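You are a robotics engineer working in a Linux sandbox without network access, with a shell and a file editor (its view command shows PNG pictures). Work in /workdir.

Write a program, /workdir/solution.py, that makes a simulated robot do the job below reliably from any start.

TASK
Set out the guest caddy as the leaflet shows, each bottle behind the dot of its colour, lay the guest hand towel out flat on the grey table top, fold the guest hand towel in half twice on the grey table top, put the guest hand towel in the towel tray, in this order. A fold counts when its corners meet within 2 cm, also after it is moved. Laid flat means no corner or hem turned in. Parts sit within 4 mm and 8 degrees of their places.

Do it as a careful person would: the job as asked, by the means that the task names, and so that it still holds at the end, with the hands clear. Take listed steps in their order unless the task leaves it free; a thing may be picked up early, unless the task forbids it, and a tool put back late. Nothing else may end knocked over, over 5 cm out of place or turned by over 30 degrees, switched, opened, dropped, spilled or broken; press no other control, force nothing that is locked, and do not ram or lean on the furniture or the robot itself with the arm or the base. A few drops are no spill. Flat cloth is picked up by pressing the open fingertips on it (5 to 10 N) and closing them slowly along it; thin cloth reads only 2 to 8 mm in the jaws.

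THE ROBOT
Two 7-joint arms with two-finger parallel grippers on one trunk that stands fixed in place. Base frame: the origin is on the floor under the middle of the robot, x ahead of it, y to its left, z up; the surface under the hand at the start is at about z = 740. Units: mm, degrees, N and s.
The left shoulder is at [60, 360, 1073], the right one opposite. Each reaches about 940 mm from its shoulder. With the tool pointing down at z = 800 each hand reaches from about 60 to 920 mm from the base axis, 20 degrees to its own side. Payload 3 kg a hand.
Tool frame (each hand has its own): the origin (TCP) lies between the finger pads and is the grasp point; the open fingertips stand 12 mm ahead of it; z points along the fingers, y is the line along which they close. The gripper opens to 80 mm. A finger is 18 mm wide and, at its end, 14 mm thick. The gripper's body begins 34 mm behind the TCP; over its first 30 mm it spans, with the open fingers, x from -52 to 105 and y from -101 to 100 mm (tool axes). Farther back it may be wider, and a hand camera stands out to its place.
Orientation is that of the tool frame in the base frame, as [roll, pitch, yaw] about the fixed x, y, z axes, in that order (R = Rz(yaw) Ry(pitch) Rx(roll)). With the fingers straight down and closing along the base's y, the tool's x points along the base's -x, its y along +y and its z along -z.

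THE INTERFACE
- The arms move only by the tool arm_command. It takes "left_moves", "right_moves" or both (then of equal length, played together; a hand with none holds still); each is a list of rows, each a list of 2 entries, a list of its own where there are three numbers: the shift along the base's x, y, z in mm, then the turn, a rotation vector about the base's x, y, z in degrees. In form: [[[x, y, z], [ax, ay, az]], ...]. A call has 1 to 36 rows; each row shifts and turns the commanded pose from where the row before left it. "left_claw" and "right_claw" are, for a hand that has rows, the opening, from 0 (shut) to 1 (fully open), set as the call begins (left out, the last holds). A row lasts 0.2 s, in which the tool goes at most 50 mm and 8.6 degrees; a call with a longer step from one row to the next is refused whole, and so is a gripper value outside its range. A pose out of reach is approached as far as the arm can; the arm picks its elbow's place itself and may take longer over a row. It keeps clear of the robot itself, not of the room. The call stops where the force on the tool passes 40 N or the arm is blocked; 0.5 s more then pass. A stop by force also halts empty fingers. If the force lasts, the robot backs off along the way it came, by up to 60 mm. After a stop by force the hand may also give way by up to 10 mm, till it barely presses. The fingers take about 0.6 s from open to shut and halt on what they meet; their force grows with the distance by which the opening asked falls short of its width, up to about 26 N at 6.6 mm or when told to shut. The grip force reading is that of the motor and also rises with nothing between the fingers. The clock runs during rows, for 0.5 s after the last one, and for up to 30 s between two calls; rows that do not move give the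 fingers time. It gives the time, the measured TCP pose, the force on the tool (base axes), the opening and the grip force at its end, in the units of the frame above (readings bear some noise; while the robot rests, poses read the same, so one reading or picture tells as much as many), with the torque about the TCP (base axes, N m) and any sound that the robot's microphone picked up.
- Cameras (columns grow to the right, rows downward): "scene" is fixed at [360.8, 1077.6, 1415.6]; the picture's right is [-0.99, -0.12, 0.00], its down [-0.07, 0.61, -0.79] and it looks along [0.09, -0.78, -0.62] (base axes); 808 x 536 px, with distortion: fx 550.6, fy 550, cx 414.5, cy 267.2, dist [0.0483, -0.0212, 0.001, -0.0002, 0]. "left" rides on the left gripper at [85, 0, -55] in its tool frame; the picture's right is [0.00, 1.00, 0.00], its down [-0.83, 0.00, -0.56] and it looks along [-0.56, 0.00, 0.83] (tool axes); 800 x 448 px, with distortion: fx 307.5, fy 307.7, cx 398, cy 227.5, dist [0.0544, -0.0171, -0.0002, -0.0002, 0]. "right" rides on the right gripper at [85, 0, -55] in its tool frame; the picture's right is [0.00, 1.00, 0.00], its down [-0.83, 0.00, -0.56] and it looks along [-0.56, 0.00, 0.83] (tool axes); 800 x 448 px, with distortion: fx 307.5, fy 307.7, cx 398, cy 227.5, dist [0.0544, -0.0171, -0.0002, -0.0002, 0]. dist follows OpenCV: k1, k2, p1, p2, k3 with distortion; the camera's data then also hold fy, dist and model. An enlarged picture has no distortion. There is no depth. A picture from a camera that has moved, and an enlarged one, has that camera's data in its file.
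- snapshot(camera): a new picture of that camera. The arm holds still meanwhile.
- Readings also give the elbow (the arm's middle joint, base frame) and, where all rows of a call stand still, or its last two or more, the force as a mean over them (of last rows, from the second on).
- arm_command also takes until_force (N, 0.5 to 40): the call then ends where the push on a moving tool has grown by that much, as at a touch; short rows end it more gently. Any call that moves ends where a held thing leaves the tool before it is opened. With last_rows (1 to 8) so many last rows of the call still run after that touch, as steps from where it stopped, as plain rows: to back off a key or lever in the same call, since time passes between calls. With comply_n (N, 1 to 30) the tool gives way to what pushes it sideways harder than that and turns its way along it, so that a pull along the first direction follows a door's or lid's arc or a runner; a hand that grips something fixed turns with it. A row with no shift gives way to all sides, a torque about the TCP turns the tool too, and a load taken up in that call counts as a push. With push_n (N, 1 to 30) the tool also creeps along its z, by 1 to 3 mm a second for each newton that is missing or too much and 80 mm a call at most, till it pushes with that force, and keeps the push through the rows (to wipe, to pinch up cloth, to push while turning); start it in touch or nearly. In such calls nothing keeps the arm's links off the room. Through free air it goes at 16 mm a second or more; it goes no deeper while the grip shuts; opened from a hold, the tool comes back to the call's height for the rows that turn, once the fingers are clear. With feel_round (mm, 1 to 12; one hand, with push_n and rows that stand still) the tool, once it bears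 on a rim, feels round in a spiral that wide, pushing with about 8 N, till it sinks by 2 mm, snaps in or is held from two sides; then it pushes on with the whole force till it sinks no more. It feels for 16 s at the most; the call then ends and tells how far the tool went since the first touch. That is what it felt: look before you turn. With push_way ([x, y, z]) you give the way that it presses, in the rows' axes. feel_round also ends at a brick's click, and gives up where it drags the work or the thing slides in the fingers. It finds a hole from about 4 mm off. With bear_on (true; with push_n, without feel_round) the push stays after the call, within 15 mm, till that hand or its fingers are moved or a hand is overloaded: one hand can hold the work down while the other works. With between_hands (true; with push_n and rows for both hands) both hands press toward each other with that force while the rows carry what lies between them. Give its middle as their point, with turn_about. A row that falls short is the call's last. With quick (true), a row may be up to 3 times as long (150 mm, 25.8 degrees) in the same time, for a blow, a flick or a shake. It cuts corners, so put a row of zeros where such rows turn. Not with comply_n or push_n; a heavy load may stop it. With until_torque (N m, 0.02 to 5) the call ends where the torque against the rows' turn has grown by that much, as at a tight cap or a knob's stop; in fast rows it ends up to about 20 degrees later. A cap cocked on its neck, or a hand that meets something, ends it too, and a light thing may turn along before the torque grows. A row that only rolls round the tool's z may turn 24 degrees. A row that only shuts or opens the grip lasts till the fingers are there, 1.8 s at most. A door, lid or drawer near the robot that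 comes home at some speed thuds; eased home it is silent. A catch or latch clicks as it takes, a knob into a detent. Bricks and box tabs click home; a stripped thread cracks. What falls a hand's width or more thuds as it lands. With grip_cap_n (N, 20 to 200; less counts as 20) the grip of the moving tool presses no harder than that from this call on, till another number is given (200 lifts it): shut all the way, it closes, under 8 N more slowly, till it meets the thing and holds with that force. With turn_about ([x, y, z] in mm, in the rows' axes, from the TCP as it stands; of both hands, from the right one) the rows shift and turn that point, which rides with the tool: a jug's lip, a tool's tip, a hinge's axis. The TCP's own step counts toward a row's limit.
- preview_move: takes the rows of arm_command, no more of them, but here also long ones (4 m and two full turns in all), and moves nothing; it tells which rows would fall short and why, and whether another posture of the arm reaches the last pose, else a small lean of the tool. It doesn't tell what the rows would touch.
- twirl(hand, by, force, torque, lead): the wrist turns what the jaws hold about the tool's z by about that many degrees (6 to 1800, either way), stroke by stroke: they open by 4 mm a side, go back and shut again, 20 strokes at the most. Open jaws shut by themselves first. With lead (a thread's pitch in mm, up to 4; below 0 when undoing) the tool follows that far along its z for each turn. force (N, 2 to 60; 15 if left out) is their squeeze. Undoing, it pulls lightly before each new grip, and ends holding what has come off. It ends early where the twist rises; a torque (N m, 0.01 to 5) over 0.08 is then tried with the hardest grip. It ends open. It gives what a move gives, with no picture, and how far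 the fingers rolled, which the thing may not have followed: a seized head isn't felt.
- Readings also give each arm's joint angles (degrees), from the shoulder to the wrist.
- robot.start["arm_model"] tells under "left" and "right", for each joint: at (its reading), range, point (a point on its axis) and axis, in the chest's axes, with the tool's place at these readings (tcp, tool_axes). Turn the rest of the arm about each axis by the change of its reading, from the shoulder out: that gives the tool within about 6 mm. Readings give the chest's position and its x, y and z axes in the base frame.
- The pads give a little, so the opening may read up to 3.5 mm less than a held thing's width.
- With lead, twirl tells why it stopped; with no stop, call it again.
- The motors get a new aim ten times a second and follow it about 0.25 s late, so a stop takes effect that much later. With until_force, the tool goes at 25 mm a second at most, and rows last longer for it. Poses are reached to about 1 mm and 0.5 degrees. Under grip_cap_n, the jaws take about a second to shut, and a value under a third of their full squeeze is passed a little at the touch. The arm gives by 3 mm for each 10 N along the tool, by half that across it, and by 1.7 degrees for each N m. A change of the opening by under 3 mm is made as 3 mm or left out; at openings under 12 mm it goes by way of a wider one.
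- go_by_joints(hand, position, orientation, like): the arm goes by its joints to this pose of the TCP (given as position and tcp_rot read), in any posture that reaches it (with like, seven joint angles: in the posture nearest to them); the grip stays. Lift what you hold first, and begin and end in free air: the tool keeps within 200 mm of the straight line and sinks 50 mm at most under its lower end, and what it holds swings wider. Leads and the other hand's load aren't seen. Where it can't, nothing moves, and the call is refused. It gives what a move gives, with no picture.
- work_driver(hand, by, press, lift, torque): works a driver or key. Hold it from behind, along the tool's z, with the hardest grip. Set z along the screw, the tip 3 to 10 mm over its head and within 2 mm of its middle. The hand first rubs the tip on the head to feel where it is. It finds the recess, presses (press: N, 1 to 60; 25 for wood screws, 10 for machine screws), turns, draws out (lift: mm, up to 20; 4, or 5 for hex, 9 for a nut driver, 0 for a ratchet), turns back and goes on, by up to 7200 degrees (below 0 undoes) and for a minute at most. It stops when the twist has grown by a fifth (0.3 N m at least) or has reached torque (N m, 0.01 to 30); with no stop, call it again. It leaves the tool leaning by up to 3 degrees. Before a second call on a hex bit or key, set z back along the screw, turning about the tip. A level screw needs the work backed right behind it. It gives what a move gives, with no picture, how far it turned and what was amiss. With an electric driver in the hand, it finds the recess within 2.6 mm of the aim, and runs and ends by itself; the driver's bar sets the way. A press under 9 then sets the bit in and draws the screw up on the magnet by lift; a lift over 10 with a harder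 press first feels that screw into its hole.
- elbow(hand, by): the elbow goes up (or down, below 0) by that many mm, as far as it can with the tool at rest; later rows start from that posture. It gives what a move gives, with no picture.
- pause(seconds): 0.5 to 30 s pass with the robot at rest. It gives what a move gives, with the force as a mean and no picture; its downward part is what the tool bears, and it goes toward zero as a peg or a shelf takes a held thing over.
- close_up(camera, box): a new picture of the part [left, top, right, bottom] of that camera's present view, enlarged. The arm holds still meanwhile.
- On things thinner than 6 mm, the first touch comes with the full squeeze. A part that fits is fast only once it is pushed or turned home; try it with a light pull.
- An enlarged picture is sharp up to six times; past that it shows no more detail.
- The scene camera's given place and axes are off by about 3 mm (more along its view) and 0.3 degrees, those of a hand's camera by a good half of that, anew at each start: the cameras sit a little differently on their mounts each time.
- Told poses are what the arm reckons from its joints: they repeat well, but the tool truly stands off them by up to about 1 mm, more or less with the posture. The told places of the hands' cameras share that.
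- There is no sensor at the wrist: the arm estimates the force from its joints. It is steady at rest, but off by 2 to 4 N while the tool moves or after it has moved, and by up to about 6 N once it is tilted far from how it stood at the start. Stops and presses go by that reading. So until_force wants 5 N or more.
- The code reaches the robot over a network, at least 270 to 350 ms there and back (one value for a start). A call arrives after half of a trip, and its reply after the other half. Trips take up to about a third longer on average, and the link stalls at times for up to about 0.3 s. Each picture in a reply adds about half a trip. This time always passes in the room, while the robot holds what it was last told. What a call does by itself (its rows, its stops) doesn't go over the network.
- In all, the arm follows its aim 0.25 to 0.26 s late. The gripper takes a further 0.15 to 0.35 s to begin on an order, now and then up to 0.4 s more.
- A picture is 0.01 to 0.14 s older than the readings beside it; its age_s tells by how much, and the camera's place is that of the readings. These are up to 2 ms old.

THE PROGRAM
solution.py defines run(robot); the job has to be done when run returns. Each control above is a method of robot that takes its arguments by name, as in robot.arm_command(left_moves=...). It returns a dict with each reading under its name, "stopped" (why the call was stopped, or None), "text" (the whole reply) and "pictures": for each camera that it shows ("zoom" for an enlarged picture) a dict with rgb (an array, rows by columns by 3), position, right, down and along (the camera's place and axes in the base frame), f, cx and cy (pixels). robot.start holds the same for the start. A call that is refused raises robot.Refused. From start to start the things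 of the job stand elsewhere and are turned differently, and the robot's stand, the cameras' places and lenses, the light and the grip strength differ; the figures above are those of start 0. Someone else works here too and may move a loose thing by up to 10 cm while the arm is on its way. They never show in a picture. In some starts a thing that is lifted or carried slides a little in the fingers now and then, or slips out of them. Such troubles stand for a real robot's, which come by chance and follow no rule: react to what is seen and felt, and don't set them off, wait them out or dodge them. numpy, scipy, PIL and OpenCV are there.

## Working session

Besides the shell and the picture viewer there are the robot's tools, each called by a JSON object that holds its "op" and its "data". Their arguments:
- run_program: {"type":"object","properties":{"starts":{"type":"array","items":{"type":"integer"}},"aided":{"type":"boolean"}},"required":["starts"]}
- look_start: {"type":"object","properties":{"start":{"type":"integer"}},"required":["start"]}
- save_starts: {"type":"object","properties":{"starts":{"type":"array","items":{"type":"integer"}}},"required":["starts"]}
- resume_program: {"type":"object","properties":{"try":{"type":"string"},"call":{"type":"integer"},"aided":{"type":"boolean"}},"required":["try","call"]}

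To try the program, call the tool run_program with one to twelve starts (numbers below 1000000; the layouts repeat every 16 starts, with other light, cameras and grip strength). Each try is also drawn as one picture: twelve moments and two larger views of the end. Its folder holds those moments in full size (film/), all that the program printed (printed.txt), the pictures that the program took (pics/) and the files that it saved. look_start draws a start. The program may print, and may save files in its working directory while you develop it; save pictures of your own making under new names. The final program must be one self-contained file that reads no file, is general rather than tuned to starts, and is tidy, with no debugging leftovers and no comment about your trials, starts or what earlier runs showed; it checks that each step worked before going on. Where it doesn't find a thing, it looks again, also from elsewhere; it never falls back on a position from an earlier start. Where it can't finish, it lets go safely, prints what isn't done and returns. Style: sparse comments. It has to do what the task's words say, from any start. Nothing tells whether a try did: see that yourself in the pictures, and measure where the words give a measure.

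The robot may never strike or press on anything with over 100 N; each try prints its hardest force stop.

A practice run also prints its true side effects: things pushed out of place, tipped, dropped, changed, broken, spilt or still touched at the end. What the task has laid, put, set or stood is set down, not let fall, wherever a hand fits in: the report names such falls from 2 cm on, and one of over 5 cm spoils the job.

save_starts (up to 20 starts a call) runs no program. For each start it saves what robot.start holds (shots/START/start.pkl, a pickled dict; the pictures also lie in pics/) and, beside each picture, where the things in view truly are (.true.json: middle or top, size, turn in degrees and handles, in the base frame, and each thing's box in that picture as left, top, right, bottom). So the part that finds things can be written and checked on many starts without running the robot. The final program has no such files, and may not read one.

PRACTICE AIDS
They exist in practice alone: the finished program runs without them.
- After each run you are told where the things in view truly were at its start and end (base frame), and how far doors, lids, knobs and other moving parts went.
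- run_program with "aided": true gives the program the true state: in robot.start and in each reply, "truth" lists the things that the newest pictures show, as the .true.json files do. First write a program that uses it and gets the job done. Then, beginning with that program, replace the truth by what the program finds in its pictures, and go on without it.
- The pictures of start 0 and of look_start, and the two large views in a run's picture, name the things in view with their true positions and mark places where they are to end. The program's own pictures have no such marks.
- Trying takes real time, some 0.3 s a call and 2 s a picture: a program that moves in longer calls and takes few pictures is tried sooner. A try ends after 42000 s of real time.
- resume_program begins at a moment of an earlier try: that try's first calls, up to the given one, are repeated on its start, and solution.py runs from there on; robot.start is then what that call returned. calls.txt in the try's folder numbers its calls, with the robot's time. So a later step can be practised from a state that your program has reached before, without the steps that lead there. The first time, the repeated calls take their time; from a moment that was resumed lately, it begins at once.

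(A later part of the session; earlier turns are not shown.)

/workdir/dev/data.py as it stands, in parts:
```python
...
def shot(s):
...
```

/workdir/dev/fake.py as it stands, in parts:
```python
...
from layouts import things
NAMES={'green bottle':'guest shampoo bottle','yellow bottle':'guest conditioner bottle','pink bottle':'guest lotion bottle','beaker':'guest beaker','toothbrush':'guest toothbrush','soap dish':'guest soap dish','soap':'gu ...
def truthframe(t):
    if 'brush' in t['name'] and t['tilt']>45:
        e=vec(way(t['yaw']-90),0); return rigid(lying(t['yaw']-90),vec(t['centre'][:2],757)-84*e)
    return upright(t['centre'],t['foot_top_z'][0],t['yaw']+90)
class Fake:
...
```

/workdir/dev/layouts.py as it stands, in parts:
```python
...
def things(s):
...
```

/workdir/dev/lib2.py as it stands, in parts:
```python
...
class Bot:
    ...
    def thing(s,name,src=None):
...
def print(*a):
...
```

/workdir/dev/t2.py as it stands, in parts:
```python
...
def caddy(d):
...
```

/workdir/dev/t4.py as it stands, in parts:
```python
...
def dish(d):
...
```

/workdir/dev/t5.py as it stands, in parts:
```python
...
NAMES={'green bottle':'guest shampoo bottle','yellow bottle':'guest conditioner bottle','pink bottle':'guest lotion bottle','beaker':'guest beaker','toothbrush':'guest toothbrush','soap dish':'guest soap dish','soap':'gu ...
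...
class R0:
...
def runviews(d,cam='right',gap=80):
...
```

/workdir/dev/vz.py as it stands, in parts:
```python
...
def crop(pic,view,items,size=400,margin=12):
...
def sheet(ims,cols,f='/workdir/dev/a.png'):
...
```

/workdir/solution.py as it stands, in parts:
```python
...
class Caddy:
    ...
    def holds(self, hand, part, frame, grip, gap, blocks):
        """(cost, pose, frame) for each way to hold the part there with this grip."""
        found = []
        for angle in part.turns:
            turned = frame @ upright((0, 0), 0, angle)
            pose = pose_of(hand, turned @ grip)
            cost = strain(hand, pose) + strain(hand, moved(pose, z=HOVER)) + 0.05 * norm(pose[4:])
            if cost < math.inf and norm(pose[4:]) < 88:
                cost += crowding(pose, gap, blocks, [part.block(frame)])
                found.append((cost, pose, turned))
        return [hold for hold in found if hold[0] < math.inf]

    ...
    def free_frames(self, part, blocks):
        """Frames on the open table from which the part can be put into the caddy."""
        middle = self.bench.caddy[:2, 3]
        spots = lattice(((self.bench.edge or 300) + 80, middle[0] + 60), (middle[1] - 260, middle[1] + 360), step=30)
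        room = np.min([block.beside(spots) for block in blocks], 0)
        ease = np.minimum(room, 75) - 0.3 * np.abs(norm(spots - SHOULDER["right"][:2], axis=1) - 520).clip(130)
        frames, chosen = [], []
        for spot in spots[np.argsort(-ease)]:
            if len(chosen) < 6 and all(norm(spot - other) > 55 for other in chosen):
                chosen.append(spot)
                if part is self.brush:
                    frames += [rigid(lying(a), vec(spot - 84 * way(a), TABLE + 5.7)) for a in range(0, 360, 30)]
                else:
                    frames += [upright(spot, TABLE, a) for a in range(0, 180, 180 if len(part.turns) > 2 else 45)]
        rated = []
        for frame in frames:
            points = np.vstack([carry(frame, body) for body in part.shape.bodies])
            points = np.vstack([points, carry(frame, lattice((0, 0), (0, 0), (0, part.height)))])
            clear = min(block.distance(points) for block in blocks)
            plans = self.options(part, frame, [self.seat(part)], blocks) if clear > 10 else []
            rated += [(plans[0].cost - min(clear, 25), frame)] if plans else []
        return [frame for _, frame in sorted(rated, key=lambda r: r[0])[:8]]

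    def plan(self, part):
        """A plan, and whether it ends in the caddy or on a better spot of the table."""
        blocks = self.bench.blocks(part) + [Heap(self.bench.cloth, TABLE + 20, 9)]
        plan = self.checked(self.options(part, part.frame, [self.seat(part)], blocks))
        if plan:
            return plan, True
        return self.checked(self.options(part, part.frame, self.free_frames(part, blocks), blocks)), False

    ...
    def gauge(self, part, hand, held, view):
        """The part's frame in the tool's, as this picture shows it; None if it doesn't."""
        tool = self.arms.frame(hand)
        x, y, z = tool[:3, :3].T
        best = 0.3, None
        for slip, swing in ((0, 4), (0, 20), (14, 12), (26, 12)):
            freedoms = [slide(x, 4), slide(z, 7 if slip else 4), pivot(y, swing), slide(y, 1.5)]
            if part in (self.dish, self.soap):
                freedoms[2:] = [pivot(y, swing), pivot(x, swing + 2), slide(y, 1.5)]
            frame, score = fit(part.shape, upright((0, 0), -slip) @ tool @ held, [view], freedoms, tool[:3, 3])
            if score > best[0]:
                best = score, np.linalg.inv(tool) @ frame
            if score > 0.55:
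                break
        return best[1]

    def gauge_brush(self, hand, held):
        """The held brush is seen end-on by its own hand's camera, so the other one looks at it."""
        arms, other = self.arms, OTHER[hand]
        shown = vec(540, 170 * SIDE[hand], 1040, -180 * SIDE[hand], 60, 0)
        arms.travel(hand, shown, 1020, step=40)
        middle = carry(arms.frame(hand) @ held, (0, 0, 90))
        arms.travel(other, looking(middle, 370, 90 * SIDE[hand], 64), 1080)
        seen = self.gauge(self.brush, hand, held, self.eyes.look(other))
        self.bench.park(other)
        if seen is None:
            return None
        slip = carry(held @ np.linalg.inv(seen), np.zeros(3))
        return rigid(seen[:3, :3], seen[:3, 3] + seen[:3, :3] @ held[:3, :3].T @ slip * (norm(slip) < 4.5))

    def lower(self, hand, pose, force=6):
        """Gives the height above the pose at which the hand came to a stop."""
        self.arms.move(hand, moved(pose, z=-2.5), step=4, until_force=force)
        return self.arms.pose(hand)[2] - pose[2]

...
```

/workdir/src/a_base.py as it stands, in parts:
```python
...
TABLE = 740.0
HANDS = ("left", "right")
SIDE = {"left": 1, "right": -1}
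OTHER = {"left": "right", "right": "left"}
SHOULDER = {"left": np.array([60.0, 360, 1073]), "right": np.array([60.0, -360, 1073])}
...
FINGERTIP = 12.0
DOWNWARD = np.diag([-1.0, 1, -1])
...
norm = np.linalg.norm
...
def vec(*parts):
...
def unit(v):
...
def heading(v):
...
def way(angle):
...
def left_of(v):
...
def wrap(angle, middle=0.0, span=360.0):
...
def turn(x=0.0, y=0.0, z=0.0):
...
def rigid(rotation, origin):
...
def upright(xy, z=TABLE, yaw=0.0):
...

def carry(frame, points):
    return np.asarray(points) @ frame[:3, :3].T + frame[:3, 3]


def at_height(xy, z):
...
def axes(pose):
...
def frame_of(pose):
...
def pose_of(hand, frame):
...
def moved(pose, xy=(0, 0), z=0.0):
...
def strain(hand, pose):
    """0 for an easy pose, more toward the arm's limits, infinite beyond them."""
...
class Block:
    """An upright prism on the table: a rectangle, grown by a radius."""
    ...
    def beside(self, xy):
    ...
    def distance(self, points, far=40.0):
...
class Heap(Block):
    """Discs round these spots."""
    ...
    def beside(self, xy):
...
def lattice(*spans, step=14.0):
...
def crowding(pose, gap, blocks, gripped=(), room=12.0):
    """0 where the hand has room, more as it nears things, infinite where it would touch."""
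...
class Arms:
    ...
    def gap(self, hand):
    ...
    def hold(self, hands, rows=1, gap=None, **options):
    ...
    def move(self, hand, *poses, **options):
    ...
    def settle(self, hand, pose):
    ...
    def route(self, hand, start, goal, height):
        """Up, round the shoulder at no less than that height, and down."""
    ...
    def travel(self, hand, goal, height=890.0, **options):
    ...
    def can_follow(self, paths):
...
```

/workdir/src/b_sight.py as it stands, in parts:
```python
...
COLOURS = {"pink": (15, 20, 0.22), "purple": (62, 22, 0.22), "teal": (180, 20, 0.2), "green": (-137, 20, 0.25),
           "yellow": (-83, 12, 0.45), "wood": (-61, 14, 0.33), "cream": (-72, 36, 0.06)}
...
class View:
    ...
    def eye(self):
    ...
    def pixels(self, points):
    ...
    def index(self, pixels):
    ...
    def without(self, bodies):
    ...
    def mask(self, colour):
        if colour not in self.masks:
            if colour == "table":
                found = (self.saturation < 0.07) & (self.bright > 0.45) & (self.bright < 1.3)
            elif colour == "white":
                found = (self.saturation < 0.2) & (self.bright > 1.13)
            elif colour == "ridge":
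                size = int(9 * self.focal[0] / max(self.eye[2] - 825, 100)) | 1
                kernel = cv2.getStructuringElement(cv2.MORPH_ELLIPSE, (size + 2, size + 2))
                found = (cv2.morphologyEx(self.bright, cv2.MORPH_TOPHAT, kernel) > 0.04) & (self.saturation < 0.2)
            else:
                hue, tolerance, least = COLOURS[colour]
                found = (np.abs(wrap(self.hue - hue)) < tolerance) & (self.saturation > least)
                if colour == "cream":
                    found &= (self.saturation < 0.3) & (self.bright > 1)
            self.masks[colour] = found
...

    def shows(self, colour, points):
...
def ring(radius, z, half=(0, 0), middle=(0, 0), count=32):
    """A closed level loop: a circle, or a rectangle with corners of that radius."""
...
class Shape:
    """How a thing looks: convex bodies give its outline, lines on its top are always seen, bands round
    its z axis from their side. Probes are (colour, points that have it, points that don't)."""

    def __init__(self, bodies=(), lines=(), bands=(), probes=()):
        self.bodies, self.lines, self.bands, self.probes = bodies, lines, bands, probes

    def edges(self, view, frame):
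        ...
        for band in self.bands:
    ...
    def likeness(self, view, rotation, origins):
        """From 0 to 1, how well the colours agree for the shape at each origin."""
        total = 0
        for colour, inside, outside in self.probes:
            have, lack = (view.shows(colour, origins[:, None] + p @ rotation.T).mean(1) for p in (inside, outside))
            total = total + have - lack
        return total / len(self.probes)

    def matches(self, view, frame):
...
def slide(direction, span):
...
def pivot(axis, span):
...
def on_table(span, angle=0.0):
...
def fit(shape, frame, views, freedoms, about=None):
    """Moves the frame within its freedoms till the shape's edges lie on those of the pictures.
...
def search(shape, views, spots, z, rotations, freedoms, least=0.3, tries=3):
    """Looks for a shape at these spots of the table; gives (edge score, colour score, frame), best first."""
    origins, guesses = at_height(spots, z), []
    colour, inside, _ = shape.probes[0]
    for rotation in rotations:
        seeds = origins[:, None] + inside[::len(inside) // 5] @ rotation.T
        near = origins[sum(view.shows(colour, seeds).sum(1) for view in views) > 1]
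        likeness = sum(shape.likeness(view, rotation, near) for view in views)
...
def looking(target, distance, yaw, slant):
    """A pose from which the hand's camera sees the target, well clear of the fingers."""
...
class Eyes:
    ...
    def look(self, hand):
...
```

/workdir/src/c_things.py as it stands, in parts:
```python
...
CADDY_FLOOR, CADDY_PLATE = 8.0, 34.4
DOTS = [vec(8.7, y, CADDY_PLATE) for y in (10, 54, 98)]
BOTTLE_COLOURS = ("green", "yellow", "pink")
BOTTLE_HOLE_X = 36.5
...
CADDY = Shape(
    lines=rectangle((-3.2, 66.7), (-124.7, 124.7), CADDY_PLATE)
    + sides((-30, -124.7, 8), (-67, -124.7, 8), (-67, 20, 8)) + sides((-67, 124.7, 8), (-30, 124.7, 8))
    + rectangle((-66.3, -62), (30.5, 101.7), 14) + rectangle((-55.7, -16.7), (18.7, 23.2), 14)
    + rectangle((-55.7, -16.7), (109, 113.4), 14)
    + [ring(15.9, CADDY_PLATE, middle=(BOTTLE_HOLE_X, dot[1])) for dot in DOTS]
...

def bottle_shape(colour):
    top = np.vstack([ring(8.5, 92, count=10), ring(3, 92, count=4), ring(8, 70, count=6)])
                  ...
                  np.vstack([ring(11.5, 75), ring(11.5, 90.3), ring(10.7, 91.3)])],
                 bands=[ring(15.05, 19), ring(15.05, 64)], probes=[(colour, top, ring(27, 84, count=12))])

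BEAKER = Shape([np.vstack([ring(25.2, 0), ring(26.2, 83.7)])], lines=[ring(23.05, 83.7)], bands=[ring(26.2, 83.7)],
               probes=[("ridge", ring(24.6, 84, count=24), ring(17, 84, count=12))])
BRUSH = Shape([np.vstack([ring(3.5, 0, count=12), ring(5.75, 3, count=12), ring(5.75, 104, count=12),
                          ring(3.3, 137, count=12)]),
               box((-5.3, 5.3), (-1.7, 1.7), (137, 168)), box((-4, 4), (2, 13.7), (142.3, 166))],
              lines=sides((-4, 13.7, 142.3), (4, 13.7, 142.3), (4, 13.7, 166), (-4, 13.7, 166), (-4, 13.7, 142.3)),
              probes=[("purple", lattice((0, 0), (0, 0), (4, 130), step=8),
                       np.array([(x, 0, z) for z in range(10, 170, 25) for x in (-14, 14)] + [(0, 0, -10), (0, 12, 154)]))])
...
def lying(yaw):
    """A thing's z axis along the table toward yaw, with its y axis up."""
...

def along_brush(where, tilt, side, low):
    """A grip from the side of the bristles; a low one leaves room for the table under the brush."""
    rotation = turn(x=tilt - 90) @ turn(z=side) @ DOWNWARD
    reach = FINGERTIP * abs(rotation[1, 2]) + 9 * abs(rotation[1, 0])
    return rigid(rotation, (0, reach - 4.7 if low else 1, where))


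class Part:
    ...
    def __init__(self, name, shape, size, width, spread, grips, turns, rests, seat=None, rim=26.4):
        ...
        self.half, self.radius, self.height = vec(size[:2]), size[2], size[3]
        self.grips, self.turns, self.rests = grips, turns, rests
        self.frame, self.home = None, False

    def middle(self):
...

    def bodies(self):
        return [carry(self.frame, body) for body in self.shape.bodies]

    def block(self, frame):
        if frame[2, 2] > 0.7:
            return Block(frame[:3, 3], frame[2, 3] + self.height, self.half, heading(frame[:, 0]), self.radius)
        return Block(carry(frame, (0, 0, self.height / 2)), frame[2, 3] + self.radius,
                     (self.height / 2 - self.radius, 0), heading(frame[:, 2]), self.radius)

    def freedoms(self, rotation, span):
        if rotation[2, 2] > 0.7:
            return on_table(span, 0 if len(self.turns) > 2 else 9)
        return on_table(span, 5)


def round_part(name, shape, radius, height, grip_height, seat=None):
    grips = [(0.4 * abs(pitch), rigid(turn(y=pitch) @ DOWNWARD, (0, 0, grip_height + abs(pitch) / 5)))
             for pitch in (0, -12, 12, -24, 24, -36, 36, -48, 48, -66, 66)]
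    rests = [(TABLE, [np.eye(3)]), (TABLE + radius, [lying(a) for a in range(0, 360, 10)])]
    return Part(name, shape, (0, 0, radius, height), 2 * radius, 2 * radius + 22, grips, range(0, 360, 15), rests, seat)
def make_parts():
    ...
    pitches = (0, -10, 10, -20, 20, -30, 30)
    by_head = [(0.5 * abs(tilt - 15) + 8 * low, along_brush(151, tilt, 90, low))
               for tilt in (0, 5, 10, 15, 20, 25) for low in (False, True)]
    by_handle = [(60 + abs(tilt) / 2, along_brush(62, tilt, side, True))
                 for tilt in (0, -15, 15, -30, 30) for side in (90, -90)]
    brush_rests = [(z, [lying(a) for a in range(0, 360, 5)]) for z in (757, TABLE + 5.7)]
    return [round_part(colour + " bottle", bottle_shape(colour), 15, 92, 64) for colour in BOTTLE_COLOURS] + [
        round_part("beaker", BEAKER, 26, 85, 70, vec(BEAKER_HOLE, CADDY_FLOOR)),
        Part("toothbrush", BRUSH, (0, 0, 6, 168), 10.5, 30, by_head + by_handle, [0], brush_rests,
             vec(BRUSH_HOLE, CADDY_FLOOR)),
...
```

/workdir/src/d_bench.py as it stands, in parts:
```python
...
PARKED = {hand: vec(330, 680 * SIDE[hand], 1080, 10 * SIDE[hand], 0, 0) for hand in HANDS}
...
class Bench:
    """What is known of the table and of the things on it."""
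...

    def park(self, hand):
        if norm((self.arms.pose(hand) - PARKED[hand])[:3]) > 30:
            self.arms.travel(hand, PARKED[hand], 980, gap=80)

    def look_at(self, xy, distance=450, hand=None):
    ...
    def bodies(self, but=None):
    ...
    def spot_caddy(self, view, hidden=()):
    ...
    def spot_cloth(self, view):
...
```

```bash
cd /workdir; cp -r src src_017; python - <<'E'
import re
def sub(f,a,b,n=1):
    s=open(f).read(); assert s.count(a)>=1,(f,a); open(f,'w').write(s.replace(a,b) if n==0 else s.replace(a,b,n))
B,C,E='src/b_sight.py','src/c_things.py','src/e_caddy.py'
sub(B,'''    its z axis from their side. Probes are (colour, points that have it, points that don't)."""

    def __init__(self, bodies=(), lines=(), bands=(), probes=()):
        self.bodies, self.lines, self.bands, self.probes = bodies, lines, bands, probes
''','''    its z axis from their side. Probes are (colour, points that have it, points that don't); it may have
    others for when it has fallen over."""

    def __init__(self, bodies=(), lines=(), bands=(), probes=(), fallen=None):
        self.bodies, self.lines, self.bands, self.probes, self.fallen = bodies, lines, bands, probes, fallen or probes

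    def probes_for(self, rotation):
        return self.probes if stands(rotation) else self.fallen
''')
sub(B,'''        total = 0
        for colour, inside, outside in self.probes:''','''        total, probes = 0, self.probes_for(rotation)
        for colour, inside, outside in probes:''')
sub(B,"return total / len(self.probes)","return total / len(probes)")
sub(B,'''    colour, inside, _ = shape.probes[0]
    for rotation in rotations:
''','''    for rotation in rotations:
        colour, inside, _ = shape.probes_for(rotation)[0]
''')
sub(B,'''            elif colour == "ridge":''','''            elif colour == "pale":
                ground = cv2.medianBlur(np.uint8(self.bright.clip(0, 1.7) * 150), 151) / 150
                found = (self.bright > 1.04 * ground) & (self.saturation < 0.13)
            elif colour == "ridge":''')
sub('src/a_base.py','''def carry(frame, points):''','''def stands(frame):
    return frame[2, 2] > 0.7


def carry(frame, points):''')
sub(C,'''def bottle_shape(colour):''','''def spine(*heights):
    return np.array([(0, 0, z) for z in heights], float)


def flanks(radius, length):
    """Points round a lying thing."""
    return np.vstack([lattice((x, x), (0, 0), (8, length - 8), step=20) for x in (-radius - 7, radius + 7)]
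                     + [spine(-12, length + 12)])


def bottle_shape(colour):''')
sub(C,'''                 bands=[ring(15.05, 19), ring(15.05, 64)], probes=[(colour, top, ring(27, 84, count=12))])''',
'''                 bands=[ring(15.05, 19), ring(15.05, 64)], probes=[(colour, top, ring(27, 84, count=12))],
                 fallen=[(colour, spine(5, 9, 13, 69, 73, 77, 81, 85, 88) + (0, 5, 0),
                          np.vstack([flanks(15, 92), spine(26, 32, 40, 48, 56) + (0, 15, 0)]))])''')
sub(C,'''ring(17, 84, count=12))])''','''ring(17, 84, count=12))],
               fallen=[("pale", lattice((-10, 10), (24, 24), (8, 76), step=10), flanks(28, 84))])''')
sub(C,'''def along_brush(where, tilt, side, low):
    """A grip from the side of the bristles; a low one leaves room for the table under the brush."""
    rotation = turn(x=tilt - 90) @ turn(z=side) @ DOWNWARD
    reach = FINGERTIP * abs(rotation[1, 2]) + 9 * abs(rotation[1, 0])
    return rigid(rotation, (0, reach - 4.7 if low else 1, where))
''','''def along_brush(where, tilt, side, low, roll=0):
    """A grip from the side of the bristles, or so far round; a low one leaves room for the table under the brush."""
    rotation = turn(x=tilt - 90) @ turn(z=side) @ DOWNWARD
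    reach = FINGERTIP * abs(rotation[1, 2]) + 9 * abs(rotation[1, 0])
    across = 6 * np.sign(roll) * (where > 140)
    return upright((0, 0), 0, roll) @ rigid(rotation, (across, reach - 4.7 if low else 1, where))


def end_on(height, pitch, yaw=0, back=0.0):
    rotation = turn(z=yaw) @ turn(y=pitch) @ DOWNWARD
    return rigid(rotation, vec(0, 0, height) - back * rotation[:, 2])
''')
sub(C,'''        self.frame, self.home = None, False
''','''        self.frame, self.home, self.strayed = None, False, False
''')
sub(C,'''    def bodies(self):
        return [carry(self.frame, body) for body in self.shape.bodies]
''','''    def bodies(self, frame=None):
        return [carry(self.frame if frame is None else frame, body) for body in self.shape.bodies]

    def outline(self):
        return np.vstack([*self.shape.bodies, lattice((0, 0), (0, 0), (0, self.height))])
''')
sub(C,'''        if frame[2, 2] > 0.7:
            return Block(frame''','''        if stands(frame):
            return Block(frame''')
sub(C,'''        return Block(carry(frame, (0, 0, self.height / 2)), frame[2, 3] + self.radius,
                     (self.height / 2 - self.radius, 0), heading(frame[:, 2]), self.radius)

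    def freedoms(self, rotation, span):
        if rotation[2, 2] > 0.7:
            return on_table(span, 0 if len(self.turns) > 2 else 9)
        return on_table(span, 5)
''','''        middle = carry(frame, (0, 0, self.height / 2))
        return Block(middle, middle[2] + self.radius, (self.height / 2 - self.radius, 0), heading(frame[:, 2]), self.radius)

    def freedoms(self, frame, span):
        if stands(frame):
            return on_table(span, 0 if self.round else 9)
        return on_table(span, 5) + [pivot(frame[:3, 2], 20)] * (not self.round)

    def leeway(self, frame):
        """The freedoms of a part that may rest on other things."""
        level = np.eye(3)[:2] if stands(frame) else [vec(left_of(unit(frame[:2, 2])), 0)]
        return self.freedoms(frame, 3) + [slide((0, 0, 1), 8)] + [pivot(axis, 12) for axis in level]
''')
sub(C,'''        self.grips, self.turns, self.rests = grips, turns, rests''','''        self.grips, self.turns, self.rests, self.round = grips, turns, rests, len(turns) > 2''')
sub(C,'''    grips = [(0.4 * abs(pitch), rigid(turn(y=pitch) @ DOWNWARD, (0, 0, grip_height + abs(pitch) / 5)))
             for pitch in (0, -12, 12, -24, 24, -36, 36, -48, 48, -66, 66)]
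''','''    grips = [(0.4 * abs(pitch), end_on(grip_height + abs(pitch) / 5, pitch)) for pitch in range(-48, 49, 12)]
    grips += [(30 + rise, end_on(grip_height - 6 + rise, pitch, back=3)) for pitch in (-76, -67, 67, 76) for rise in (0, 20)]
''')
sub(C,'''    by_head = [(0.5 * abs(tilt - 15) + 8 * low, along_brush(151, tilt, 90, low))
               for tilt in (0, 5, 10, 15, 20, 25) for low in (False, True)]
    by_handle = [(60 + abs(tilt) / 2, along_brush(62, tilt, side, True))
                 for tilt in (0, -15, 15, -30, 30) for side in (90, -90)]
    brush_rests = [(z, [lying(a) for a in range(0, 360, 5)]) for z in (757, TABLE + 5.7)]
''','''    by_head = [(0.5 * abs(tilt - 15) + 8 * low, along_brush(151, tilt, 90, low, roll))
               for tilt in (0, 5, 10, 15, 20, 25) for low in (False, True) for roll in (0, -90, 90)]
    by_handle = [(60 + abs(tilt) / 2, along_brush(62, tilt, side, True, roll))
                 for tilt in (0, -15, 15, -30, 30) for side in (90, -90) for roll in (0, -90, 90)]
    by_top = [(0.4 * abs(pitch), end_on(156, pitch, side)) for pitch in (0, -15, 15, -30, 30) for side in (90, -90)]
    brush_rests = [(z, [lying(a) for a in range(0, 360, 5)]) for z in (757, TABLE + 5.7)]
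''')
sub(C,"by_head + by_handle, [0]","by_head + by_handle + by_top, [0]")
E
cat > src/e_caddy.py <<'E'
# ---------------------------------------------------------------- the caddy

Plan = namedtuple("Plan", "cost hand pick place start goal")
HOVER, CARRY = 70.0, 125.0
NUDGES = [(0, 0), (0, 0), (0, 1), (0, -1), (1, 0.4), (-1, -0.4), (1, -0.8), (-1, 0.8)]
OUTLOOKS = [(-100, 0), (-60, -190), (-60, 190), (-220, 0), (-60, 450)]


class Caddy:
    def __init__(self, bench):
        self.bench, self.arms, self.eyes, self.parts = bench, bench.arms, bench.eyes, bench.parts
        self.brush, self.dish, self.soap = self.parts[4:]

    def read_dots(self, view):
        hues = view.hue[view.index(view.pixels(carry(self.bench.caddy, DOTS)))]
        order = min(itertools.permutations(range(3)),
                    key=lambda order: sum(abs(wrap(hues[i] - COLOURS[c][0])) for i, c in zip(order, BOTTLE_COLOURS)))
        for part, i in zip(self.parts, order):
            part.seat = vec(BOTTLE_HOLE_X, DOTS[i][1], CADDY_FLOOR)

    def seat(self, part):
        return self.bench.caddy @ rigid(np.eye(3), part.seat)

    # ---- seeing

    def taller(self, part):
        top = part.block(part.frame).top
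        return [body for p in self.parts if p.frame is not None and p.block(p.frame).top > top + 12 for body in p.bodies()]

    def refit(self, part, view, close=False):
        view = view.without(self.taller(part))
        frame, score = fit(part.shape, part.frame, [view], part.freedoms(part.frame, 8), part.middle())
        if close and part.strayed and score < 0.5:
            frame, score = fit(part.shape, frame, [view], part.leeway(frame), part.middle())
        good = score > 0.38 and (part.shape.matches(view, frame) > 0.5 or close and score > 0.45)
        part.frame, part.strayed = frame if good else None, part.strayed or not good
        return good

    def likely_spots(self):
        middle = self.bench.caddy[:2, 3]
        spots = lattice(((self.bench.edge or 150) - 30, middle[0] + 130), (middle[1] - 350, middle[1] + 620), step=4)
        if self.bench.leaflet is None:
            return spots
        local = carry(np.linalg.inv(self.bench.leaflet), at_height(spots, TABLE))
        return spots[(local[:, 0] < 0) | (np.abs(local[:, 1]) > 260)]

    def detect(self, part, view):
        """Finds a part that is still as it was laid ready."""
        z, rotations = part.rests[0]
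        found = search(part.shape, [view], self.likely_spots(), z, rotations, part.freedoms(rotations[0], 8)[:3])
        part.frame = next((frame for score, colour, frame in found if score > 0.45 and colour > 0.6), None)

    def recover(self, part, views):
        """Finds a part that may have fallen onto anything; that takes two views."""
        spots, best = self.likely_spots(), (0.4, None)
        for (z, rotations), lift in itertools.product(part.rests, (0, 10, 30)):
            for *_, frame in search(part.shape, views, spots, z + lift, rotations, on_table(6, 5), 0.6, 2):
                for roll in (0, -110, 110) if part is self.brush else (0,):
                    rolled = frame @ upright((0, 0), 0, roll)
                    middle = carry(rolled, (0, 0, part.height / 2))
                    rolled, score = fit(part.shape, rolled, views, part.leeway(rolled), middle)
                    if score > best[0] and max(part.shape.matches(view, rolled) for view in views) > 0.5:
                        best = score, rolled
        part.frame = best[1]
        if part.frame is not None:
            part.frame[2, 3] += max(0, TABLE - carry(part.frame, part.outline())[:, 2].min())

    def note_rest(self):
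        frame = self.brush.frame
        if frame is not None and not stands(frame) and abs(frame[2, 3] - 757) < 3 and frame[2, 1] > 0.8:
            self.bench.rest = [Block(carry(frame, (0, 0, z)), TABLE + top, (half, 16), heading(frame[:, 2]))
                               for z, top, half in ((60, 6, 40), (27, 18, 7), (93, 18, 7))]

    def survey(self, wanted, view=None):
        """Brings the places of the loose parts up to date; looks from more places for the wanted one."""
        views = []
        for shift in OUTLOOKS:
            views.append(view or self.bench.look_at(self.bench.caddy[:2, 3] + shift))
            view, loose = None, [part for part in self.parts if not part.home]
            if len(views) == 1:
                self.bench.spot_caddy(views[0])
                self.bench.spot_cloth(views[0])
                for part in loose:
                    if part.frame is not None:
                        self.refit(part, views[0])
            for part in [part for part in loose if part.frame is None]:
                if not part.strayed:
                    self.detect(part, views[-1])
                if part.frame is None and len(views) > 1 and (part.strayed or part is wanted):
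                    self.recover(part, [views[0], views[-1]])
            if wanted.frame is not None and (len(views) > 1 or all(part.frame is not None for part in loose)):
                break
        self.note_rest()

    def is_home(self, part, view):
        seat = self.seat(part) @ upright((0, 0), -2 * (part is self.soap))
        frame, score = fit(part.shape, seat, [view], part.freedoms(seat, 4) + [slide((0, 0, 1), 2)])
        error = frame[:3, 3] - seat[:3, 3]
        part.home = score > 0.3 and norm(error[:2]) < 4 and abs(error[2]) < 5
        part.frame = seat if part.home else None
        return part.home

    def see_brush_in_hole(self, view):
        """It may lean there, and face any way."""
        seat, leans = self.seat(self.brush), [pivot(axis, 7) for axis in np.eye(3)[:2]]
        about = carry(seat, (0, 0, 13))
        fits = [fit(BRUSH, seat @ upright((0, 0), 0, yaw), [view], leans, about) for yaw in range(0, 360, 30)]
        frame = max(fits, key=lambda f: f[1])[0]
        freedoms = [pivot(axis, 1) for axis in np.eye(3)[:2]] + [pivot(frame[:3, 2], 20), slide((0, 0, 1), 2)]
        frame, score = fit(BRUSH, frame, [view], freedoms, about)
        return frame if score > 0.35 else None

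    # ---- planning

    def holds(self, hand, part, frame, grip, gap, blocks):
        """(cost, pose, frame) for each way to hold the part there with this grip."""
        found = []
        for angle in part.turns:
            turned = frame @ upright((0, 0), 0, angle)
            pose = pose_of(hand, turned @ grip)
            cost = strain(hand, pose) + strain(hand, moved(pose, z=HOVER)) + 0.05 * norm(pose[4:])
            if cost < math.inf and norm(pose[4:]) < 88:
                cost += crowding(pose, gap, blocks, [part.block(frame)])
                found.append((cost, pose, turned))
        return [hold for hold in found if hold[0] < math.inf]

    def options(self, part, start, goals, blocks):
        found = []
        for hand, (extra, grip) in itertools.product(HANDS, part.grips):
            picks = self.holds(hand, part, start, grip, part.spread, blocks)
            if not picks:
                continue
            places = [hold for goal in goals for hold in self.holds(hand, part, goal, grip, part.width + 9, blocks)]
            yaw = self.arms.pose(hand)[3]
            plans = [Plan(extra + first + second + 0.03 * abs(pick[3] - place[3]) + 0.02 * abs(pick[3] - yaw)
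                          + 30 * (hand == "left"), hand, pick, place, start, goal)
                     for first, pick, _ in picks for second, place, goal in places]
            found += sorted(plans, key=lambda plan: plan.cost)[:3]
        return sorted(found, key=lambda plan: plan.cost)

    def checked(self, plans):
        for plan in plans[:10]:
            hand, hover = plan.hand, moved(plan.pick, z=HOVER)
            self.bench.park(OTHER[hand])
            path = self.arms.route(hand, self.arms.pose(hand), hover, self.bench.headroom()) + [plan.pick]
            path += self.arms.route(hand, plan.pick, plan.place, max(plan.pick[2], plan.place[2]) + HOVER)
            if self.arms.can_follow({hand: path}):
                return plan
        return None

    def free_frames(self, part, blocks):
        """Frames on the open table from which the part can be put into the caddy."""
        middle = self.bench.caddy[:2, 3]
        spots = lattice(((self.bench.edge or 300) + 80, middle[0] + 60), (middle[1] - 260, middle[1] + 360), step=30)
        room = np.min([block.beside(spots) for block in blocks], 0)
        ease = np.minimum(room, 75) - 0.3 * np.abs(norm(spots - SHOULDER["right"][:2], axis=1) - 520).clip(130)
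        frames, chosen = [], []
        for spot in spots[np.argsort(-ease)]:
            if len(chosen) < 6 and all(norm(spot - other) > 55 for other in chosen):
                chosen.append(spot)
                if part is self.brush:
                    frames += [self.squared(part, rigid(lying(a), vec(spot - 84 * way(a), TABLE + 5.7)), part.frame)
                               for a in range(0, 360, 30)]
                else:
                    frames += [upright(spot, TABLE, a) for a in range(0, 180, 180 if part.round else 45)]
        rated = []
        for frame in frames:
            clear = min(block.distance(carry(frame, part.outline())) for block in blocks)
            plans = self.options(part, frame, self.seats(part), blocks) if clear > 10 else []
            rated += [(plans[0].cost - min(clear, 25), frame)] if plans else []
        return [frame for _, frame in sorted(rated, key=lambda r: r[0])[:8]]

    def squared(self, part, frame, like):
        """The jaws roll a lying brush onto its back or its side, whichever is nearer."""
        if part is not self.brush or stands(frame):
            return frame
        roll, wanted = (math.degrees(math.atan2(f[2, 0], f[2, 1])) for f in (frame, like))
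        return frame @ upright((0, 0), 0, 90 * np.clip(round(wanted / 90), -1, 1) - roll)

    def seats(self, part):
        on_its_side = part is self.brush and abs(part.frame[2, 0]) > 0.7
        return [self.seat(part) @ upright((0, 0), 0, yaw) for yaw in range(0, 360, 90 if on_its_side else 360)]

    def obstacles(self, part):
        return self.bench.blocks(part) + [Heap(self.bench.cloth, TABLE + 20, 9)]

    def plan(self, part):
        """A plan, and whether it ends in the caddy or on a better spot of the table."""
        start, blocks = self.squared(part, part.frame, part.frame), self.obstacles(part)
        plan = self.checked(self.options(part, start, self.seats(part), blocks))
        if plan:
            return plan, True
        return self.checked(self.options(part, start, self.free_frames(part, blocks), blocks)), False

    def carrying_height(self, part, hand, goal, held):
        """As low as leaves room under the part and round the hand all the way."""
        start, blocks = self.arms.pose(hand), self.obstacles(part)
        for height in max(start[2], goal[2] + part.rim + 22) + np.arange(0, CARRY, 20):
            path = [pose for pose in self.arms.route(hand, moved(start, z=height - start[2]), goal, height)
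                    if pose[2] >= height]
            path = np.vstack([np.linspace(a, b, 10) for a, b in zip([moved(start, z=height - start[2])] + path, path)])
            points = np.vstack([carry(frame_of(pose) @ held, part.outline()) for pose in path]) - (0, 0, 14)
            if (min(block.distance(points) for block in blocks) > 6
                    and all(crowding(pose, part.width, blocks) < 10 for pose in path)):
                break
        return height

    # ---- handling

    def grasp(self, part, hand, pose):
        arms = self.arms
        arms.move(hand, moved(pose, z=45), moved(pose, z=45), moved(pose, z=45), gap=part.spread)
        arms.move(hand, pose, step=8, until_force=10)
        if arms.pose(hand)[2] < pose[2] + 3:
            arms.settle(hand, pose)
            arms.hold([hand], gap=0, grip_cap_n=20)
            if self.holding(part, hand):
                return True
        self.let_go(hand)
        return False

    def pick(self, part, plan):
        self.arms.travel(plan.hand, moved(plan.pick, z=HOVER), self.bench.headroom(), gap=80)
        if not self.refit(part, self.eyes.look(plan.hand), close=True):
            return False
        shift = self.squared(part, part.frame, plan.start) @ np.linalg.inv(plan.start)
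        part.frame, part.strayed = None, True
        return self.grasp(part, plan.hand, pose_of(plan.hand, shift @ frame_of(plan.pick)))

    def holding(self, part, hand):
        return 0.5 * part.width < self.arms.gap(hand) < part.width + 7

    def let_go(self, hand):
        self.arms.hold([hand], gap=max(self.arms.gap(hand), 0) + 9)
        pose = self.arms.pose(hand)
        if norm(pose[4:]) > 45:
            pose[:3] -= 32 * axes(pose)[:, 2]
        self.arms.move(hand, pose, moved(pose, z=85 - 0.5 * norm(pose[4:])), step=25)
        self.arms.hold([hand], gap=80)

    def gauge(self, part, hand, held, view):
        """The part's frame in the tool's, as this picture shows it; None if it doesn't."""
        tool = self.arms.frame(hand)
        x, y, z = tool[:3, :3].T
        best = 0.22, None
        for slip, swing in ((0, 4), (0, 20), (12, 12), (22, 12))[:2 + 2 * (part.height > 50)]:
            freedoms = [slide(x, 4), slide(z, 7 if slip else 4), pivot(y, swing), slide(y, 1.5)]
            freedoms += [pivot(x, min(swing + 2, 8))] * (part in (self.dish, self.soap))
            frame, score = fit(part.shape, upright((0, 0), -slip) @ tool @ held, [view], freedoms, tool[:3, 3])
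            if score > best[0] + 0.08:
                best = score, np.linalg.inv(tool) @ frame
            if score > 0.55:
                break
        return best[1]

    def gauge_brush(self, hand, held):
        """The held brush is seen end-on by its own hand's camera, so the other one looks at it."""
        arms, other = self.arms, OTHER[hand]
        shown = vec(540, 170 * SIDE[hand], 1040, -180 * SIDE[hand], 60, 0)
        if not arms.travel(hand, shown, 1020, step=40) and not self.holding(self.brush, hand):
            return None
        middle = carry(arms.frame(hand) @ held, (0, 0, 90))
        arms.travel(other, looking(middle, 370, 90 * SIDE[hand], 64), 1080)
        seen = self.gauge(self.brush, hand, held, self.eyes.look(other))
        self.bench.park(other)
        if seen is None:
            return None
        slip = carry(held @ np.linalg.inv(seen), np.zeros(3))
        return rigid(seen[:3, :3], seen[:3, 3] + seen[:3, :3] @ held[:3, :3].T @ slip * (norm(slip) < 4.5))

    def aim(self, part, hand, held):
        """Looks at the held part and the caddy under it; gives the part's frame in the tool's."""
        view = self.eyes.look(hand)
        if part is not self.brush:
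            held = self.gauge(part, hand, held, view)
        if held is not None:
            tool = self.arms.frame(hand)
            hidden = part.bodies(tool @ held)
            if part is self.brush:
                frame, score = fit(CADDY, self.bench.caddy, [view.without(hidden + self.bench.bodies())],
                                   [slide(vec(unit(tool[:2, 1]), 0), 4)])
                self.bench.caddy = frame if score > 0.3 else self.bench.caddy
            else:
                self.bench.spot_caddy(view, hidden)
        return held

    def lower(self, hand, pose, force=6):
        """Gives the height above the pose at which the hand came to a stop."""
        self.arms.move(hand, moved(pose, z=-2), step=4, until_force=force)
        return self.arms.pose(hand)[2] - pose[2]

    def stir(self, hand, pose, rim):
        """Sinks in small circles, so that the part finds the way in by itself."""
        self.arms.move(hand, *[moved(pose, 1.7 * way(60 * k), rim + 2 - k / 5) for k in range(30)], until_force=9)

    def insert(self, part, plan, held):
        arms, hand = self.arms, plan.hand
        place = np.linalg.inv(self.bench.caddy) @ plan.goal
        if part is self.brush and not stands(plan.start):
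            held = self.gauge_brush(hand, held)
        for attempt, nudge in enumerate([(0, 0)] * 2 + NUDGES):
            if held is not None and 0 < attempt < 4 and self.holding(part, hand):
                held = self.aim(part, hand, held)
            if held is None or not self.holding(part, hand):
                return False
            pose = pose_of(hand, self.bench.caddy @ place @ np.linalg.inv(held))
            pose = moved(pose, vec(nudge) * (1.0 if part is self.dish else 2.8))
            above = moved(pose, z=part.rim + (25, 14, 7)[min(attempt, 2)])
            if norm((arms.pose(hand) - pose)[:2]) > 15:
                height = self.carrying_height(part, hand, pose, held)
                if not arms.travel(hand, moved(pose, z=height - pose[2]), height, step=30) or attempt:
                    continue
            if attempt == 0:
                continue
            arms.move(hand, moved(above, z=max(arms.pose(hand)[2] - above[2], 0)), above, above, step=30)
            arms.settle(hand, above)
            if attempt > 1:
                if part is self.dish:
                    self.stir(hand, pose, part.rim)
                short = self.lower(hand, pose)
                if 3 < short < part.rim - 6 or short > part.rim + 4:
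                    short = self.lower(hand, pose, 9)
                if short < (6 if part is self.soap else 3.5):
                    return True
                arms.move(hand, above)
        return False

    def set_down(self, part, hand, pose, held):
        self.arms.travel(hand, moved(pose, z=35), self.carrying_height(part, hand, moved(pose, z=20), held), step=30)
        self.lower(hand, pose, 8)

    def right_brush(self):
        """Looks at the brush in its hole from above, and sets it upright by its head where it needs that."""
        arms, brush = self.arms, self.brush
        brush.frame, brush.home = self.seat(brush), False
        for tries_left in range(4, -1, -1):
            plan = self.checked(self.options(brush, self.seat(brush), [self.seat(brush)], self.obstacles(brush)))
            if not plan:
                break
            arms.travel(plan.hand, moved(plan.pick, z=HOVER), self.bench.headroom(), gap=80)
            view = self.eyes.look(plan.hand)
            self.bench.spot_caddy(view)
            brush.frame, seat = self.see_brush_in_hole(view), self.seat(brush)
            if brush.frame is None:
                break
            tilt = Rotation.from_matrix(seat[:3, :3].T @ brush.frame[:3, :3]).as_rotvec(degrees=True)
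            brush.home = norm(tilt[:2]) < 2 and abs(tilt[2]) < 6 or not tries_left
            if brush.home:
                break
            plan = self.checked(self.options(brush, brush.frame, [seat], self.obstacles(brush)))
            if plan and arms.travel(plan.hand, moved(plan.pick, z=HOVER)) and self.grasp(brush, plan.hand, plan.pick):
                arms.move(plan.hand, moved(plan.pick, z=2), moved(plan.place, z=2), step=5)
                arms.settle(plan.hand, plan.place)
                self.let_go(plan.hand)

    def put_in(self, part):
        plan, direct = self.plan(part)
        if not plan or not self.pick(part, plan):
            return plan is not None
        arms, hand = self.arms, plan.hand
        taken, held = arms.pose(hand), np.linalg.inv(frame_of(plan.place)) @ plan.goal
        arms.move(hand, moved(taken, z=25), step=12)
        done = direct and self.insert(part, plan, held)
        if not done and self.holding(part, hand):
            self.set_down(part, hand, taken if direct else plan.place, held)
        self.let_go(hand)
        if done and part is self.brush:
            self.right_brush()
        elif done:
            view = self.eyes.look(hand)
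            self.bench.spot_caddy(view, part.bodies(self.seat(part)))
            self.is_home(part, view)
        return True

    def set_out(self, view=None):
        for part in self.parts:
            for _ in range(8):
                if part.home or part is self.soap and not self.dish.home:
                    break
                self.survey(part, view)
                view = None
                if part.frame is None or not self.put_in(part):
                    break
        return [part.name for part in self.parts if not part.home]
E
python - <<'E'
f='/workdir/src/d_bench.py'; s=open(f).read()
s=s.replace('''    def park(self, hand):
        if norm((self.arms.pose(hand) - PARKED[hand])[:3]) > 30:
            self.arms.travel(hand, PARKED[hand], 980, gap=80)
''','''    def headroom(self):
        """The height at which an empty hand passes over all parts."""
        return max([TABLE + 92] + [part.block(part.frame).top for part in self.parts if part.frame is not None]) + 60

    def park(self, hand):
        if norm((self.arms.pose(hand) - PARKED[hand])[:3]) > 30:
            self.arms.travel(hand, PARKED[hand], 980, gap=80)
''')
open(f,'w').write(s)
E
cat > dev/t8.py <<'E'
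exec(open('/workdir/dev/t5.py').read())
for f in ('d_bench','e_caddy'): exec(open(f'/workdir/src/{f}.py').read())
def bench_for(d,T):
    b=Bench(R0(shot(int(d.split('start')[1]))[0])); b.caddy=upright(T['guest caddy']['centre']); b.edge=T['guest caddy']['centre'][0]-304
    t=T.get('caddy leaflet'); b.leaflet=t and upright(vec(t['centre'][:2])-96.5*way(t['yaw']+90),740,t['yaw']+90)
    return b,Caddy(b)
def view_of(d,n): return next(runviews(d,f'{n:03d}_right'))
if __name__=='__main__':
  ims=[]
  for d,a,b_,i in (('runs/017_start19',54,56,1),('runs/017_start19',54,59,1),('runs/017_start19',54,61,1),('runs/017_start26',25,28,0),('runs/017_start26',25,31,0),('runs/017_start26',78,84,1)):
    try: vs=[view_of(d,a),view_of(d,b_)]
    except StopIteration: print('none',d,a,b_); continue
    b,c=bench_for(d,vs[0].T); p=c.parts[i]; t0=time.time(); c.recover(p,vs); t=vs[0].T[NAMES[p.name]]
    print(d,a,b_,p.frame is not None and (p.middle()-t['centre'],p.frame[:3,2],fit(p.shape,p.frame,vs,on_table(1))[1]),t['tilt'],round(time.time()-t0,1))
    if p.frame is not None: ims+=[crop(v.pic,v,[(p.shape,p.frame)],250) for v in vs]
  sheet(ims,6)
E
python dev/t8.py; ls runs/017_start26/pics | grep png | head -24 | tr '\n' ' '
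```

```text
runs/017_start19 54 56 (array([-2.33, -0.29,  0.55]), array([1.  , 0.02, 0.01]), 0.8051884229831824) 89 10.9
runs/017_start19 54 59 (array([-2.  , -0.27, -0.91]), array([1.  , 0.02, 0.  ]), 0.8465325283877466) 89 10.1
runs/017_start19 54 61 (array([-7.86,  1.88, 26.84]), array([0.14, 0.07, 0.99]), 0.45594635274324136) 89 10.5
runs/017_start26 25 28 (array([-1.23, -0.3 ,  1.26]), array([-1.  , -0.05, -0.01]), 0.7590494964380898) 90 10.2
runs/017_start26 25 31 (array([-1.18,  0.44,  0.35]), array([-1.  , -0.05, -0.02]), 0.7974444114559089) 90 9.7
runs/017_start26 78 84 (array([-0.18,  0.17,  2.2 ]), array([-0.01, -0.  ,  1.  ]), 0.7556044929869408) 0 9.4
000_left.png 000_right.png 000_scene.png 004_right.png 005_left.png 009_right.png 025_right.png 028_right.png 031_right.png 034_right.png 037_right.png 049_right.png 058_right.png 062_right.png 078_right.png 082_right.png 084_right.png 088_right.png 090_right.png 094_right.png 096_right.png 099_right.png 102_right.png 105_right.png 
```

```bash
cd /workdir; python - <<'E'
def sub(f,a,b):
    s=open(f).read(); assert s.count(a)>=1,(f,a); open(f,'w').write(s.replace(a,b,1))
E='src/e_caddy.py'
sub(E,'''        spots, best = self.likely_spots(), (0.4, None)
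        for''','''        spots, best = self.likely_spots(), (0.47, None)
        colours = [probes[0][0] for probes in (part.shape.probes, part.shape.fallen)]
        shown = np.any([views[0].shows(colour, at_height(spots, TABLE + 30)) for colour in colours], 0)
        spots = spots[cKDTree(spots[shown]).query(spots, distance_upper_bound=part.height + 30)[0] < math.inf]
        for''')
sub(E,"max(part.shape.matches(view, rolled) for view in views) > 0.5","min(part.shape.matches(view, rolled) for view in views) > 0.35")
sub(E,'''                if part.frame is None and len(views) > 1 and (part.strayed or part is wanted):
                    self.recover(part, [views[0], views[-1]])
''','''                for earlier in views[:-1]:
                    if part.frame is None and (part is wanted or part.strayed and len(views) == 2):
                        self.recover(part, [earlier, views[-1]])
''')
E
python dev/t8.py; cat > dev/t9.py <<'E'
__name__='x'; exec(open('/workdir/dev/t8.py').read())
ims=[]
for s in (17,18,21,29):
    d=f'runs/017_start{s}'; n=0
    for v in runviews(d):
        t=v.T.get('guest toothbrush')
        if not t or t['tilt']>20 or t['foot_top_z'][0]>750 or 'guest caddy' not in v.T or abs(v.tool[2,2])<.7: continue
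        b,c=bench_for(d,v.T); F=c.seat(c.brush)
        if BRUSH.edges(v,F)[3]<.9 or n>4: continue
        b.spot_caddy(v); t0=time.time(); G=c.see_brush_in_hole(v); n+=1
        print(s,v.name[-3:],v.eye-F[:3,3],G is not None and (Rotation.from_matrix(G[:3,:3]).as_rotvec(degrees=True),round(fit(BRUSH,G,[v],on_table(.5))[1],2)),t['tilt'],t['yaw'],round(time.time()-t0,1))
        ims.append(crop(v.pic,v,[(BRUSH,F if G is None else G)],260))
sheet(ims,6)
E
python dev/t9.py
```

```text
runs/017_start19 54 56 (array([-2.33, -0.29,  0.55]), array([1.  , 0.02, 0.01]), 0.8051884229831824) 89 5.6
runs/017_start19 54 59 (array([-2.  , -0.27, -0.91]), array([1.  , 0.02, 0.  ]), 0.8465325283877466) 89 5.2
runs/017_start19 54 61 False 89 4.7
runs/017_start26 25 28 (array([-1.23, -0.3 ,  1.26]), array([-1.  , -0.05, -0.01]), 0.7590494964380898) 90 3.5
runs/017_start26 25 31 (array([-1.18,  0.44,  0.35]), array([-1.  , -0.05, -0.02]), 0.7974444114559089) 90 4.0
runs/017_start26 78 84 (array([-0.18,  0.17,  2.2 ]), array([-0.01, -0.  ,  1.  ]), 0.7556044929869408) 0 5.9
17 171 [-171.38   98.53  442.86] (array([-6.23,  3.94,  1.59]), 0.51) 7 -85.0 0.3
17 177 [-173.58  100.43  443.35] (array([-6.12,  3.66,  3.1 ]), 0.51) 7 -85.0 0.4
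17 183 [-174.78   99.45  442.95] (array([-6.25,  3.6 ,  1.67]), 0.49) 7 -85.0 0.5
17 189 [-172.77   99.85  442.97] (array([-6.22,  3.65,  1.84]), 0.53) 7 -85.0 0.4
17 191 [-173.77   98.83  442.97] (array([-6.19,  3.56,  2.7 ]), 0.52) 7 -85.0 0.4
18 203 [-164.95  101.59  436.59] (array([ -2.06,  -2.42, -22.05]), 0.51) 2 -89.0 0.4
18 231 [-169.97  102.6   436.79] (array([-1.51,  0.22,  5.4 ]), 0.53) 2 -89.0 0.4
18 258 [-71.35 101.64 316.6 ] (array([1.38, 0.84, 7.01]), 0.59) 0 -89.0 0.4
21 223 [-164.56   98.59  439.7 ] (array([0.68, 0.6 , 8.95]), 0.52) 0 -86.0 0.4
21 293 [-168.86   98.89  438.41] (array([  0.12,  -2.7 , -32.97]), 0.55) 0 -86.0 0.4
21 308 [-170.05  100.69  440.21] (array([ 0.45,  0.73, 11.28]), 0.6) 0 -86.0 0.4
21 362 [-169.76   99.28  439.82] (array([   1.16,   -3.14, -124.84]), 0.5) 0 -86.0 0.5
29 225 [-168.91   99.4   441.32] (array([-0.07,  0.85,  5.84]), 0.52) 0 -90.0 0.4
29 252 [-171.11  101.98  441.53] (array([ -0.36,  -4.75, -86.18]), 0.55) 0 -90.0 0.4
29 283 [-68.21 100.59 321.23] (array([0.53, 0.89, 7.89]), 0.6) 0 -90.0 0.6
```

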